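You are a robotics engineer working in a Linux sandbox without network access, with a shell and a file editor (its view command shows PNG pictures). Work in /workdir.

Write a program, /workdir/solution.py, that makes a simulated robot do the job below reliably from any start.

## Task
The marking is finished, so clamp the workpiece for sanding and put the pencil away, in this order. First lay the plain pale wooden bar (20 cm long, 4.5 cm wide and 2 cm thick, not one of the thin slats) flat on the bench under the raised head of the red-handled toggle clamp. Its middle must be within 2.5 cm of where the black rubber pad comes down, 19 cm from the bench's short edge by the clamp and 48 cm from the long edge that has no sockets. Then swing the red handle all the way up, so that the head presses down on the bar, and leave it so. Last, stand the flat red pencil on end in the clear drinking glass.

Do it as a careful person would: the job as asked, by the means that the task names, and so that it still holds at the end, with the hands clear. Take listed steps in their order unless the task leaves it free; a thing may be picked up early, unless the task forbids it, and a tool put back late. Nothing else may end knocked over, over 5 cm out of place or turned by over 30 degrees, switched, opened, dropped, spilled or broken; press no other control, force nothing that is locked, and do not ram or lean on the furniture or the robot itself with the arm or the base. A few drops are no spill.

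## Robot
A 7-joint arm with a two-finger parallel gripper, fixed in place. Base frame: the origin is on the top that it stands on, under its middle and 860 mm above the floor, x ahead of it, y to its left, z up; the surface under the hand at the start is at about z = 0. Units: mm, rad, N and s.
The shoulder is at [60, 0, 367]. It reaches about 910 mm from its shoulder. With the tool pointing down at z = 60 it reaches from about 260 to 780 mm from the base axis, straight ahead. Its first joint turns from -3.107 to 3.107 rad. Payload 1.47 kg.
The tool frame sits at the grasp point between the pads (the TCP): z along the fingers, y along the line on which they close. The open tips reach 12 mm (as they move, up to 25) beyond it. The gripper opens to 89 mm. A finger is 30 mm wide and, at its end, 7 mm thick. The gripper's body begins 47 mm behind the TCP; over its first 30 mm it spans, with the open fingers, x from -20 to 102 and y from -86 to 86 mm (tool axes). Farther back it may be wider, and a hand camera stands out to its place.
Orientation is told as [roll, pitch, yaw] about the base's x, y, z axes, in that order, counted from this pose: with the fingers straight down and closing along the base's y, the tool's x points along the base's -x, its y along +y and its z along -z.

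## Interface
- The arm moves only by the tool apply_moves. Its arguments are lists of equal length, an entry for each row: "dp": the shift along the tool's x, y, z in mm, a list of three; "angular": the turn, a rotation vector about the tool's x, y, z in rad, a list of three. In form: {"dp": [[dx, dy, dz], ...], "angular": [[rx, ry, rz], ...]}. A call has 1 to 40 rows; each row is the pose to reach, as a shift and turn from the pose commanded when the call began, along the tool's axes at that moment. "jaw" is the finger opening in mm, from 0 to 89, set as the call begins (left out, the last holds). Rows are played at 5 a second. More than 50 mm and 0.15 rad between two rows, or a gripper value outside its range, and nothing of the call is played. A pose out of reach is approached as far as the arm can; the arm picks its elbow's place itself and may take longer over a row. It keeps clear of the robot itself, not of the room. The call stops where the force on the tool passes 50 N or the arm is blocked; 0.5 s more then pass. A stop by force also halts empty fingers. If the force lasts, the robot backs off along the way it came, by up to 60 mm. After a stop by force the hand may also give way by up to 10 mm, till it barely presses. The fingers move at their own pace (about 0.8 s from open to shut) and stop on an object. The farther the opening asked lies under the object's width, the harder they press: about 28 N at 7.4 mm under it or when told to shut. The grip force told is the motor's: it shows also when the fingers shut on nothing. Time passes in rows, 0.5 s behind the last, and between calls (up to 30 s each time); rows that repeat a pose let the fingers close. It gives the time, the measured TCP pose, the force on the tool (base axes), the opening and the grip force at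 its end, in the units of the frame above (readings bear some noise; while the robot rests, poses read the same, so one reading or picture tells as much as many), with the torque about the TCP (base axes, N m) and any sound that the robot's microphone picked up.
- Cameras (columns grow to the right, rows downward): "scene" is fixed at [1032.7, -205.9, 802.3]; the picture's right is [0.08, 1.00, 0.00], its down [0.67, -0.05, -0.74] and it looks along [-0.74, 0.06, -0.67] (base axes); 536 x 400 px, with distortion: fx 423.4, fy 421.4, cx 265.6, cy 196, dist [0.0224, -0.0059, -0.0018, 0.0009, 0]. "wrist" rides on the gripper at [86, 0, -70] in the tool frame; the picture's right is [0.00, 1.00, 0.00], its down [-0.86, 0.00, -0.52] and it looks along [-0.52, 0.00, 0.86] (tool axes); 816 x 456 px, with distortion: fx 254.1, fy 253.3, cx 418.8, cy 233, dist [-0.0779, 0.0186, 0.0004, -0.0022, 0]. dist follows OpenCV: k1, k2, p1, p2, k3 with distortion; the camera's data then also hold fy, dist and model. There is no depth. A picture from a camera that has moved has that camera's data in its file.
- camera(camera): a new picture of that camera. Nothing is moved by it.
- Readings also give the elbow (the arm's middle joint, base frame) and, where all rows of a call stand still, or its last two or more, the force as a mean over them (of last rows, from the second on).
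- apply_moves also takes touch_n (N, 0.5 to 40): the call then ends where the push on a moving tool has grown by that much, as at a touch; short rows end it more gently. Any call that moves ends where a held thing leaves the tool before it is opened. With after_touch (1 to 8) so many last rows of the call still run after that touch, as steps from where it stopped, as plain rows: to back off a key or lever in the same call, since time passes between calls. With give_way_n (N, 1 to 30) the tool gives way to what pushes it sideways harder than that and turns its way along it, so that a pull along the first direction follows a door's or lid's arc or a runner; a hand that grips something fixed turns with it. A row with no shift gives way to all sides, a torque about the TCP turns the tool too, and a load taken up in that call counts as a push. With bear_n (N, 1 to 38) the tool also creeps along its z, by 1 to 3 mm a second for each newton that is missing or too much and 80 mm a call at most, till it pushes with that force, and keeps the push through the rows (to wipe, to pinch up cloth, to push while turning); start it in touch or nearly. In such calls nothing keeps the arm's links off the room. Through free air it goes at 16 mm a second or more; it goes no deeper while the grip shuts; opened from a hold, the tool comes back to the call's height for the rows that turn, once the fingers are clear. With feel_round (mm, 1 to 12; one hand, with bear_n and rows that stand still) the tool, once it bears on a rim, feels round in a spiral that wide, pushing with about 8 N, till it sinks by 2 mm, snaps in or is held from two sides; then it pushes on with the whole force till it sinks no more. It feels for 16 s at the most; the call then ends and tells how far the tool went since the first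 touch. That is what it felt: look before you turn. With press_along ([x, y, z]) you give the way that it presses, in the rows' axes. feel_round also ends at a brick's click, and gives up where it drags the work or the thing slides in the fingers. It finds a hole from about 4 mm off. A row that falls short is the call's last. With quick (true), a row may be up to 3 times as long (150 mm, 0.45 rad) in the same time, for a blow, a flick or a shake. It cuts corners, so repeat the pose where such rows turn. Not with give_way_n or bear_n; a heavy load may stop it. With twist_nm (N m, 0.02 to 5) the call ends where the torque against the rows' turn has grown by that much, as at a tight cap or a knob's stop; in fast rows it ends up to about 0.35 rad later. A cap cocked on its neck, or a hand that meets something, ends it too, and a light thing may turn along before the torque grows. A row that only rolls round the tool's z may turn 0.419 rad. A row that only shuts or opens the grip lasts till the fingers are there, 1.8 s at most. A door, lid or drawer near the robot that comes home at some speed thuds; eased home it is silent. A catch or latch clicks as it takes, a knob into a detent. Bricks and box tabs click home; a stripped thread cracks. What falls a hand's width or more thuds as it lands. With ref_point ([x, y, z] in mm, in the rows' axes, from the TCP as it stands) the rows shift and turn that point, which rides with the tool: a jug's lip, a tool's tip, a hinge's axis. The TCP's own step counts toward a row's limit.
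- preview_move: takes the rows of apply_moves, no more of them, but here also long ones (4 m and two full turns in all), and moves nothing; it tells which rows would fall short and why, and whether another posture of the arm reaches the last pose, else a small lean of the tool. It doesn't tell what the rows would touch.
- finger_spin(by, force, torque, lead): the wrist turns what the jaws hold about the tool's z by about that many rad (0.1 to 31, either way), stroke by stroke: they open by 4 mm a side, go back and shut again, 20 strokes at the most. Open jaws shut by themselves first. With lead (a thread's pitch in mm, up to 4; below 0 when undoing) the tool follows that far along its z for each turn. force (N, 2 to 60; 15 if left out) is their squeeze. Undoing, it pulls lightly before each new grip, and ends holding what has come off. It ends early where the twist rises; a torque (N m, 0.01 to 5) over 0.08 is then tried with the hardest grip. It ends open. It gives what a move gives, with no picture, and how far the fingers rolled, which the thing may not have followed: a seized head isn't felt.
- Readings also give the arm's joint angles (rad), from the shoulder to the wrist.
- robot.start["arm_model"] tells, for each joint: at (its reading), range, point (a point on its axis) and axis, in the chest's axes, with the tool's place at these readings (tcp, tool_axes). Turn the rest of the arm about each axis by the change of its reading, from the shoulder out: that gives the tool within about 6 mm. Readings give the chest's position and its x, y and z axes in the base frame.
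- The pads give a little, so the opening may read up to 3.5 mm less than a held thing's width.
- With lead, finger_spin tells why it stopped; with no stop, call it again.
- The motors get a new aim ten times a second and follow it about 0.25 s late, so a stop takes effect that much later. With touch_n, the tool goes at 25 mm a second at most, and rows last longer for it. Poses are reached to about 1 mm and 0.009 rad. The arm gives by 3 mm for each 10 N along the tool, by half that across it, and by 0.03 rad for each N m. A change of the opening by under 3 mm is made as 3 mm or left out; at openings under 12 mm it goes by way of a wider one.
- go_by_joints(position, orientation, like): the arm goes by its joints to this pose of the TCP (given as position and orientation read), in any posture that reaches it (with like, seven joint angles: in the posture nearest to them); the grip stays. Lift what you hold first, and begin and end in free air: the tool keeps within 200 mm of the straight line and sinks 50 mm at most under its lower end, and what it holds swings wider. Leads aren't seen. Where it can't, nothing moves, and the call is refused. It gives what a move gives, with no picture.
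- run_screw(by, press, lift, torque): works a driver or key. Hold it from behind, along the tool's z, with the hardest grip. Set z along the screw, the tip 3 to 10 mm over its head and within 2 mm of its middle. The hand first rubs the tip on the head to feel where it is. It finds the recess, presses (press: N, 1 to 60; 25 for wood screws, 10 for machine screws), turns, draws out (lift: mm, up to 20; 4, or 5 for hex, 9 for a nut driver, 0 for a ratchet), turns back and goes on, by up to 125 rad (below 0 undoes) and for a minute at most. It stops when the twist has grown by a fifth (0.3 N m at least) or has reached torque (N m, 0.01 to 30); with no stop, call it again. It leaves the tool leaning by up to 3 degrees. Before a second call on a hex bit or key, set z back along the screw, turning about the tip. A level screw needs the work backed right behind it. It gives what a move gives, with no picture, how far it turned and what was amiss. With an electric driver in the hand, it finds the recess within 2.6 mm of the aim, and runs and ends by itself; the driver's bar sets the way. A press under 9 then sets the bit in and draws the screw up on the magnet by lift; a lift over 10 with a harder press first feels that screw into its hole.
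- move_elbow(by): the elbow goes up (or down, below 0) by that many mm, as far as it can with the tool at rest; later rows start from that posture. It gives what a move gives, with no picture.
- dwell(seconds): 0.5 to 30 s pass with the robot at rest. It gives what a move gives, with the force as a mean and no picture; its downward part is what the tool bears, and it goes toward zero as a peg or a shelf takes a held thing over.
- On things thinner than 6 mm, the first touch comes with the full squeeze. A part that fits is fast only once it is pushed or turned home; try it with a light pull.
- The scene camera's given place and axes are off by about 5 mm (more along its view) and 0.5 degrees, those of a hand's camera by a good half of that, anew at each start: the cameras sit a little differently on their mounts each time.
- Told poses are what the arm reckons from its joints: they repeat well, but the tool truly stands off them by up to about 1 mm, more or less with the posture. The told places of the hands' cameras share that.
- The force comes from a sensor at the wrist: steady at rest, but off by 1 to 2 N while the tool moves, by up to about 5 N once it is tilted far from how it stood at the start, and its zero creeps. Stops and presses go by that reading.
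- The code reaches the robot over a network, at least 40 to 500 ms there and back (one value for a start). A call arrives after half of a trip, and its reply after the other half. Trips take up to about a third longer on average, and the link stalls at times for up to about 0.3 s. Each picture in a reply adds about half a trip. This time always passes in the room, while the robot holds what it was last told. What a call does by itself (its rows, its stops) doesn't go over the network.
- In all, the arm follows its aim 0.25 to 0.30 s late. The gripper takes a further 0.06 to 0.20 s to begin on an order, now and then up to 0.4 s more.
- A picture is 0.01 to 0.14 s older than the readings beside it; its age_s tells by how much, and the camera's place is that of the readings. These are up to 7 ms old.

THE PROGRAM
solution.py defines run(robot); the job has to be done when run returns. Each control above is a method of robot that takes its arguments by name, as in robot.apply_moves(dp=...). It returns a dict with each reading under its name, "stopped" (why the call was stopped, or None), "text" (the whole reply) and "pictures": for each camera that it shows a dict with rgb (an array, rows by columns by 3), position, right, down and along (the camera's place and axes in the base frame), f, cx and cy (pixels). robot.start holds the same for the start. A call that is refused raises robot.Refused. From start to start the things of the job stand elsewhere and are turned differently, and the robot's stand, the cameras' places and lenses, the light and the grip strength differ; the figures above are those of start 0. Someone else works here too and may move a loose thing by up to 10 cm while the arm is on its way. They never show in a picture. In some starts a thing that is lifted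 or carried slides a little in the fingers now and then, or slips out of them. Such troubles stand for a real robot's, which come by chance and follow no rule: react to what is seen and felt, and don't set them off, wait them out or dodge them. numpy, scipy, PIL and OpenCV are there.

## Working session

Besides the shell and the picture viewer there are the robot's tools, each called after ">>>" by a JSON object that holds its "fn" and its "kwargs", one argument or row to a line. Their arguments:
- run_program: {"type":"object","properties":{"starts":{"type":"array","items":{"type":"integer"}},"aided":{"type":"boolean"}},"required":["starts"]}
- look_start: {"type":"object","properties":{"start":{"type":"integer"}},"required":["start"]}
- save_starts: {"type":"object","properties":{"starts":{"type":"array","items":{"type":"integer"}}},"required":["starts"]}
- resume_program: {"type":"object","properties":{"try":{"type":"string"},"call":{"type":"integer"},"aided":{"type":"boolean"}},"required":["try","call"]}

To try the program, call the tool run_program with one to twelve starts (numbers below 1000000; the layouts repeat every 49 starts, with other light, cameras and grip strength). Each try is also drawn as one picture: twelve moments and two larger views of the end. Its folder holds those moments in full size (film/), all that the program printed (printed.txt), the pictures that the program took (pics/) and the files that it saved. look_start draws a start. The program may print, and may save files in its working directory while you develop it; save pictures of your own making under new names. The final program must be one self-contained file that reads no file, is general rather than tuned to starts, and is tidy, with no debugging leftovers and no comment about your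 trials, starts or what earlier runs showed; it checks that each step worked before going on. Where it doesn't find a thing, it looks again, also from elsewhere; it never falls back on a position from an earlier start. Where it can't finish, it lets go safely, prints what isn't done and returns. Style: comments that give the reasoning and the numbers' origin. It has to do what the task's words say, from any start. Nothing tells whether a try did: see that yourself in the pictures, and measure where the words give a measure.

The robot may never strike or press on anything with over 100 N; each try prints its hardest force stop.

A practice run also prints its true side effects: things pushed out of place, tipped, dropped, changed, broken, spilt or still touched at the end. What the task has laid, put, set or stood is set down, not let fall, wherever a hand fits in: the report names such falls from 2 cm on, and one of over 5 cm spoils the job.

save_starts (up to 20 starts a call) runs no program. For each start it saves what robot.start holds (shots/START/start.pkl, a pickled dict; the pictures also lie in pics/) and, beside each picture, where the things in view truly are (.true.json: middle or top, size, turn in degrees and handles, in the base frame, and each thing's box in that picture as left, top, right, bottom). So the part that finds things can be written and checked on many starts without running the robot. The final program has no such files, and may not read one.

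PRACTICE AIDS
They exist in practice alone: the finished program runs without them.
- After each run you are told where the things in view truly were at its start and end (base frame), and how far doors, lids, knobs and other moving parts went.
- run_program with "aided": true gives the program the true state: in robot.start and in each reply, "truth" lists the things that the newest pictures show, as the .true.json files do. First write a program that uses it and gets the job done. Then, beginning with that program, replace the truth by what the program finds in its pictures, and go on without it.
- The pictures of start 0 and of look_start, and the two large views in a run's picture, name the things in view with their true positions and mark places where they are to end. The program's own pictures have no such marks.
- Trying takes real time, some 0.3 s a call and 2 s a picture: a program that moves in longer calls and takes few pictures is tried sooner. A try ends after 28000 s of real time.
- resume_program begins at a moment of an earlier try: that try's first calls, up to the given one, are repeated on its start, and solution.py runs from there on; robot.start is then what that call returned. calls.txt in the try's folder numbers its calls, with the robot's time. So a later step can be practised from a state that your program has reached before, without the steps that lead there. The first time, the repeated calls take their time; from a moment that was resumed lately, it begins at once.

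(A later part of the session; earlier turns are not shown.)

```bash
cd /workdir; python - <<'E'
import numpy as np, cv2, glob
# start: lever middle open, lever middle shut, bar end, pencil end, glass end
D={36:((348,292),(320,264),(278,217),(161,-323,84),(183,-301)),
37:((610,-453),(610,-413),(608,-352),(73,-241,84),(100,-256)),
38:((313,256),(285,228),(239,184),(149,-248,84),(180,-247)),
39:((182,-327),(210,-299),(255,-256),(177,369,84),(194,344)),
40:((313,256),(285,228),(242,182),(385,-402,84),(354,-401)),
41:((313,256),(285,228),(240,183),(363,-400,84),(362,-369)),
42:((822,182),(794,211),(747,253),(292,153,84),(320,139)),
43:((277,221),(249,193),(208,146),(91,-368,84),(122,-367)),
44:((278,292),(249,263),(205,219),(450,-472,84),(424,-455)),
45:((348,292),(320,264),(277,219),(379,-416,84),(348,-416))}
for s,(a,b,bar,pen,gl) in D.items():
    a,b=np.array(a,float),np.array(b,float); d=(b-a)/np.linalg.norm(b-a)
    ang=np.round(np.arctan2(d[1],d[0])/(np.pi/4))*np.pi/4; d=np.array([np.cos(ang),np.sin(ang)])
    pad=a+103*d   # open lever's middle is 23 mm behind the pivot, the pad lands 80 mm before it
    print(s,'bar off pad %.1f mm'%np.linalg.norm(pad-bar),'pencil middle off glass axis %.0f mm, z %d'%(np.hypot(pen[0]-gl[0],pen[1]-gl[1]),pen[2]))
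ims=[]
for s in D:
    f=sorted(glob.glob(f'runs/029_start{s}/film/11_*.png'))[0]; im=cv2.resize(cv2.imread(f),(402,300)); cv2.putText(im,str(s),(5,25),0,0.9,(0,255,255),2); ims.append(im)
ims+=[np.zeros_like(ims[0])]*2
cv2.imwrite('dev/a.png',np.vstack([np.hstack(ims[i:i+4]) for i in range(0,12,4)]))
E
```

```text
36 bar off pad 3.6 mm pencil middle off glass axis 31 mm, z 84
37 bar off pad 2.8 mm pencil middle off glass axis 31 mm, z 84
38 bar off pad 1.4 mm pencil middle off glass axis 31 mm, z 84
39 bar off pad 1.8 mm pencil middle off glass axis 30 mm, z 84
40 bar off pad 2.2 mm pencil middle off glass axis 31 mm, z 84
41 bar off pad 0.2 mm pencil middle off glass axis 31 mm, z 84
42 bar off pad 2.8 mm pencil middle off glass axis 31 mm, z 84
43 bar off pad 4.4 mm pencil middle off glass axis 31 mm, z 84
44 bar off pad 0.2 mm pencil middle off glass axis 31 mm, z 84
45 bar off pad 1.8 mm pencil middle off glass axis 31 mm, z 84
```

View /workdir/dev/a.png

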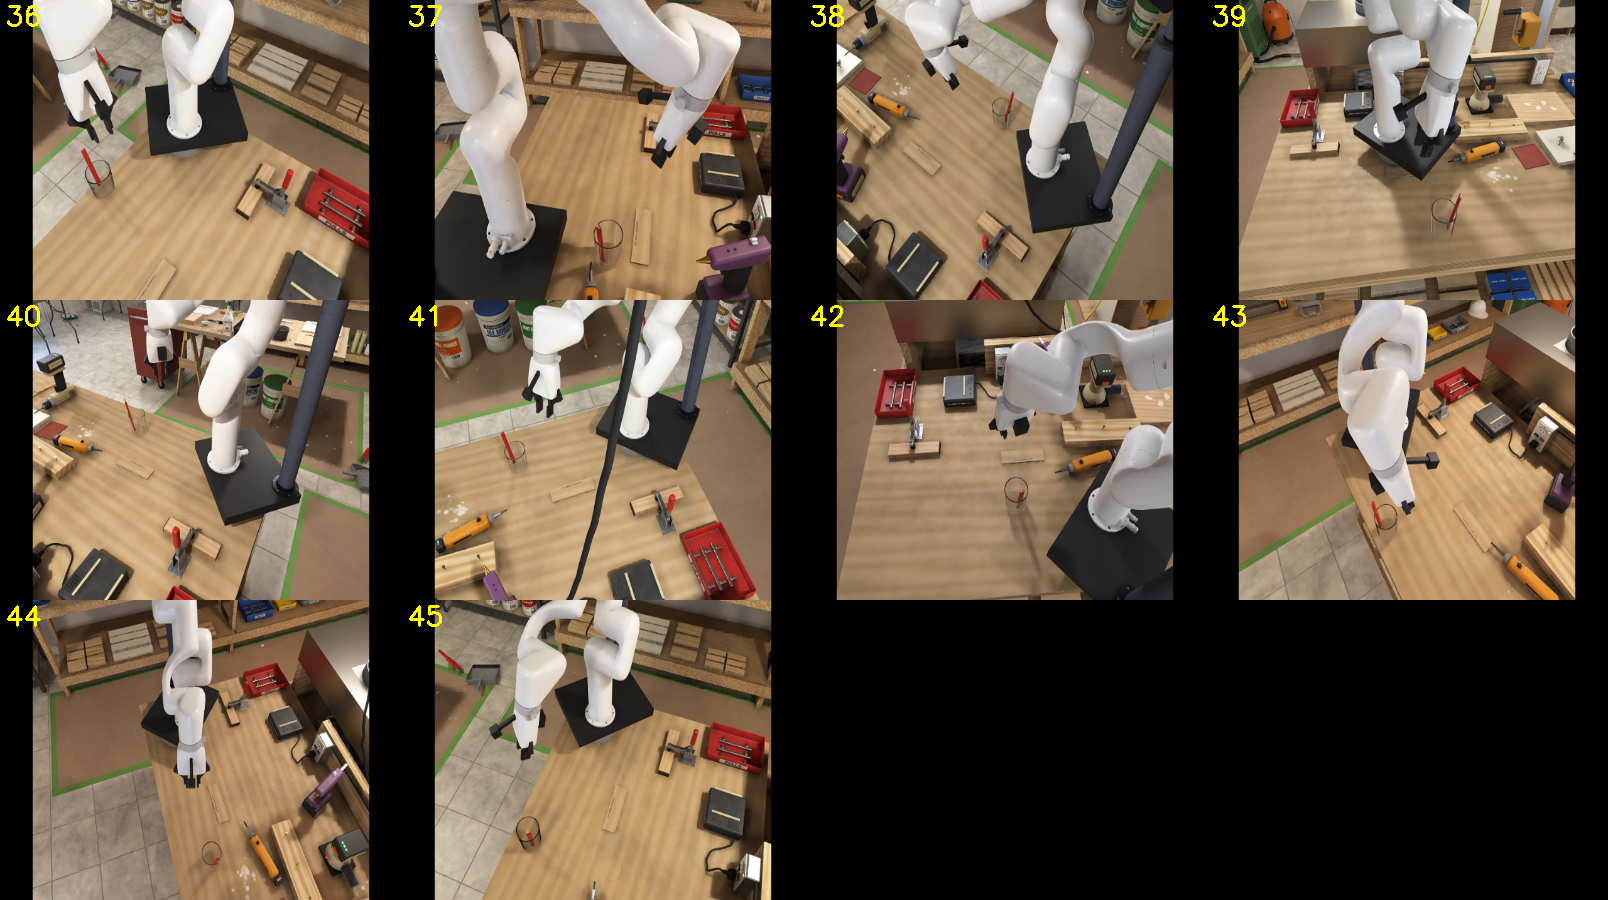

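>>> {"fn": "run_program", "kwargs": {
  "starts": [46,47,48]
}}

```text
start 46: the program ran to its end; ended at 167 s after 99 calls; force stops 0; side effects: none; picture: runs/030_start46/film.png
truly, at the start (base frame, mm): burnt-ended scribe strip middle [282.0, -426.0, 10.0], turned 135.0 degrees; fitter's bench top top [-255.0, -113.0, 0.0], turned 135.0 degrees; toggle clamp lever middle [182.0, -751.0, 80.0], turned to -0.0 degrees (shut 0.0, open 55.0); carpenter pencil middle [430.0, -322.0, 4.0], turned -155.0 degrees; tumbler middle [329.0, -203.0, 46.0], turned 113.0 degrees; glue gun switch middle [-302.0, -449.0, 211.0], slid to 0.0 (shut 0.0, open 12.0); hot glue gun trigger middle [-286.0, -401.0, 146.0], turned to -0.0 degrees (shut 0.0, open 18.0); hot glue gun middle [-298.0, -427.0, 130.0], turned 155.0 degrees; left cleat screw middle [-211.0, -225.0, 46.0], slid to 0.0 (shut 0.0, open 17.0); screwdriver direction switch middle [-117.0, -141.0, 42.0], slid to 8.0 (shut 0.0, open 16.0); screwdriver bit middle [-61.0, -180.0, 19.0], turned to 0.0 degrees (shut 0.0, open 360.0); battery pack middle [-297.0, -424.0, 25.0], turned 155.0 degrees; outlet reset button middle [-241.0, -617.0, 68.0], slid to -0.0 (shut 0.0, open 3.0); push-start screwdriver middle [-152.0, -120.0, 19.0], turned -38.0 degrees; middle cleat screw middle [-286.0, -145.0, 46.0], slid to 0.0 (shut 0.0, open 17.0); outlet test button middle [-221.0, -637.0, 68.0], slid to -0.0 (shut 0.0, open 3.0)
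truly, at the end (base frame, mm): burnt-ended scribe strip middle [254.0, -677.0, 9.0], turned 135.0 degrees; carpenter pencil middle [329.0, -172.0, 84.0], turned 90.0 degrees; tumbler middle [329.0, -203.0, 46.0], turned 113.0 degrees; countertop template strip middle [156.0, -170.0, 3.0], turned 135.0 degrees
truly, parts that move: toggle clamp lever turns from 0 (shut) to 55 (open) degrees: -0 at the start, -0 to 54.1 on the way, 54.1 at the end; glue gun switch slides from 0 (shut) to 12 (open) mm: 0 at the start, 0 to 0 on the way, 0 at the end; hot glue gun trigger turns from 0 (shut) to 18 (open) degrees: -0 at the start, -0 to -0 on the way, -0 at the end; left cleat screw slides from 0 (shut) to 17 (open) mm: 0 at the start, 0 to 0 on the way, 0 at the end; screwdriver direction switch slides from 0 (shut) to 16 (open) mm: 8 at the start, 8 to 8 on the way, 8 at the end; screwdriver bit turns from 0 (shut) to 360 (open) degrees: 0 at the start, 0 to 0 on the way, 0 at the end; outlet reset button slides from 0 (shut) to 3 (open) mm: -0 at the start, -0 to -0 on the way, -0 at the end; middle cleat screw slides from 0 (shut) to 17 (open) mm: 0 at the start, 0 to 0 on the way, 0 at the end
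The job is done.

start 47: the program ran to its end; ended at 218 s after 103 calls; force stops 0; side effects: none; picture: runs/030_start47/film.png
truly, at the start (base frame, mm): burnt-ended scribe strip middle [369.0, 64.0, 10.0], turned -45.0 degrees; fitter's bench top top [714.0, -417.0, 0.0], turned -45.0 degrees; toggle clamp lever middle [277.0, 221.0, 80.0], turned to -0.0 degrees (shut 0.0, open 55.0); carpenter pencil middle [185.0, -442.0, 4.0], turned 76.0 degrees; tumbler middle [209.0, -245.0, 46.0], turned 13.0 degrees; countertop template strip middle [376.0, -228.0, 3.0], turned -45.0 degrees; screwdriver bit middle [521.0, -351.0, 19.0], turned to 0.0 degrees (shut 0.0, open 360.0); screwdriver direction switch middle [577.0, -389.0, 42.0], slid to 8.0 (shut 0.0, open 16.0); left cleat screw middle [671.0, -305.0, 46.0], slid to 0.0 (shut 0.0, open 17.0); hot glue gun trigger middle [746.0, -129.0, 146.0], turned to -0.0 degrees (shut 0.0, open 18.0); push-start screwdriver middle [612.0, -410.0, 19.0], turned 142.0 degrees; hot glue gun middle [758.0, -103.0, 130.0], turned -25.0 degrees; middle cleat screw middle [746.0, -385.0, 46.0], slid to 0.0 (shut 0.0, open 17.0); battery pack middle [757.0, -106.0, 25.0], turned -25.0 degrees; island cleat middle [746.0, -385.0, 19.0], turned -47.0 degrees
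truly, at the end (base frame, mm): burnt-ended scribe strip middle [207.0, 146.0, 9.0], turned -45.0 degrees; fitter's bench top top [714.0, -417.0, 0.0], turned -45.0 degrees; toggle clamp lever middle [249.0, 193.0, 83.0], turned to 54.1 degrees (shut 0.0, open 55.0); carpenter pencil middle [178.0, -246.0, 84.0], turned -1.0 degrees; tumbler middle [209.0, -245.0, 46.0], turned 13.0 degrees; countertop template strip middle [376.0, -228.0, 3.0], turned -45.0 degrees; screwdriver bit middle [521.0, -351.0, 19.0], turned to 0.0 degrees (shut 0.0, open 360.0); screwdriver direction switch middle [577.0, -389.0, 42.0], slid to 8.0 (shut 0.0, open 16.0); left cleat screw middle [671.0, -305.0, 46.0], slid to 0.0 (shut 0.0, open 17.0); push-start screwdriver middle [612.0, -410.0, 19.0], turned 142.0 degrees; hot glue gun middle [758.0, -103.0, 130.0], turned -25.0 degrees
truly, parts that move: toggle clamp lever turns from 0 (shut) to 55 (open) degrees: -0 at the start, -0 to 54.2 on the way, 54.1 at the end; screwdriver bit turns from 0 (shut) to 360 (open) degrees: 0 at the start, 0 to 0 on the way, 0 at the end; screwdriver direction switch slides from 0 (shut) to 16 (open) mm: 8 at the start, 8 to 8 on the way, 8 at the end; left cleat screw slides from 0 (shut) to 17 (open) mm: 0 at the start, 0 to 0 on the way, 0 at the end; hot glue gun trigger turns from 0 (shut) to 18 (open) degrees: -0 at the start, -0 to -0 on the way, -0 at the end; middle cleat screw slides from 0 (shut) to 17 (open) mm: 0 at the start, 0 to 0 on the way, 0 at the end; outlet test button slides from 0 (shut) to 3 (open) mm: -0 at the start, -0 to -0 on the way, -0 at the end; outlet reset button slides from 0 (shut) to 3 (open) mm: -0 at the start, -0 to -0 on the way, -0 at the end
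The job is done.

start 48: the program ran to its end; ended at 218 s after 111 calls; force stops 0; side effects: none; picture: runs/030_start48/film.png
truly, at the start (base frame, mm): burnt-ended scribe strip middle [279.0, 126.0, 10.0], turned 135.0 degrees; fitter's bench top top [-255.0, 382.0, 0.0], turned 135.0 degrees; toggle clamp lever middle [182.0, -256.0, 80.0], turned to -0.0 degrees (shut 0.0, open 55.0); carpenter pencil middle [382.0, 121.0, 4.0], turned 139.0 degrees; tumbler middle [63.0, 501.0, 46.0], turned 91.0 degrees; countertop template strip middle [149.0, 319.0, 3.0], turned 135.0 degrees
truly, at the end (base frame, mm): burnt-ended scribe strip middle [254.0, -183.0, 9.0], turned 135.0 degrees; toggle clamp lever middle [210.0, -228.0, 83.0], turned to 54.1 degrees (shut 0.0, open 55.0); carpenter pencil middle [35.0, 516.0, 84.0], turned -28.0 degrees; tumbler middle [63.0, 501.0, 46.0], turned 91.0 degrees; countertop template strip middle [149.0, 319.0, 3.0], turned 135.0 degrees; screwdriver bit middle [-61.0, 315.0, 19.0], turned to 0.0 degrees (shut 0.0, open 360.0); push-start screwdriver middle [-152.0, 375.0, 19.0], turned -38.0 degrees; left cleat screw middle [-211.0, 270.0, 46.0], slid to 0.0 (shut 0.0, open 17.0)
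truly, parts that move: toggle clamp lever turns from 0 (shut) to 55 (open) degrees: -0 at the start, -0 to 54.1 on the way, 54.1 at the end; screwdriver bit turns from 0 (shut) to 360 (open) degrees: 0 at the start, 0 to 0 on the way, 0 at the end; screwdriver direction switch slides from 0 (shut) to 16 (open) mm: 8 at the start, 8 to 8 on the way, 8 at the end; left cleat screw slides from 0 (shut) to 17 (open) mm: 0 at the start, 0 to 0 on the way, 0 at the end; middle cleat screw slides from 0 (shut) to 17 (open) mm: 0 at the start, 0 to 0 on the way, 0 at the end; cordless drill trigger turns from 0 (shut) to 18 (open) degrees: -0 at the start, -0 to -0 on the way, -0 at the end; drill chuck turns from 0 (shut) to 360 (open) degrees: -0 at the start, -0 to -0 on the way, -0 at the end; drill pack release button slides from 0 (shut) to 3 (open) mm: -0 at the start, -0 to -0 on the way, -0 at the end
The job is done.
```

```bash
cd /workdir; cmp solution.py dev/final_v1.py && cmp solution.py runs/030_start48/solution.py && echo same; python - <<'E'
import numpy as np, cv2, glob
D={46:((182,-751),45,(254,-677)),47:((277,221),-135,(207,146)),48:((182,-256),45,(254,-183))}
for s,(a,ang,bar) in D.items():
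    d=np.array([np.cos(np.radians(ang)),np.sin(np.radians(ang))]); print(s,'bar off pad %.1f'%np.linalg.norm(np.array(a)+103*d-bar))
cv2.imwrite('dev/a.png',np.hstack([cv2.resize(cv2.imread(sorted(glob.glob(f'runs/030_start{s}/film/11_*.png'))[0]),(536,400)) for s in D]))
E
```

```text
same
46 bar off pad 1.4
47 bar off pad 3.6
48 bar off pad 0.8
```

View /workdir/dev/a.png

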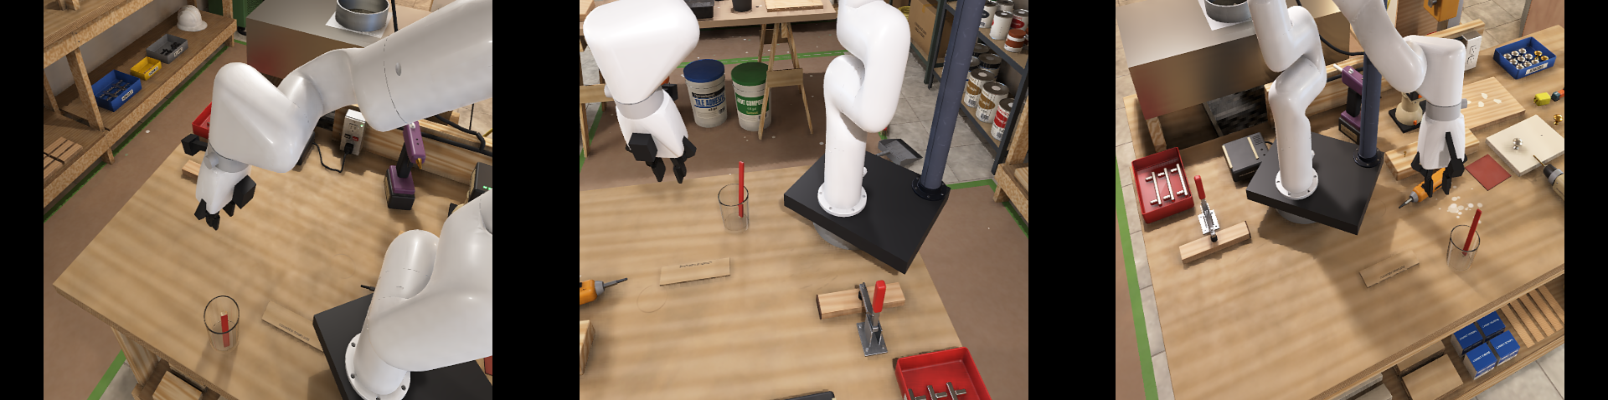

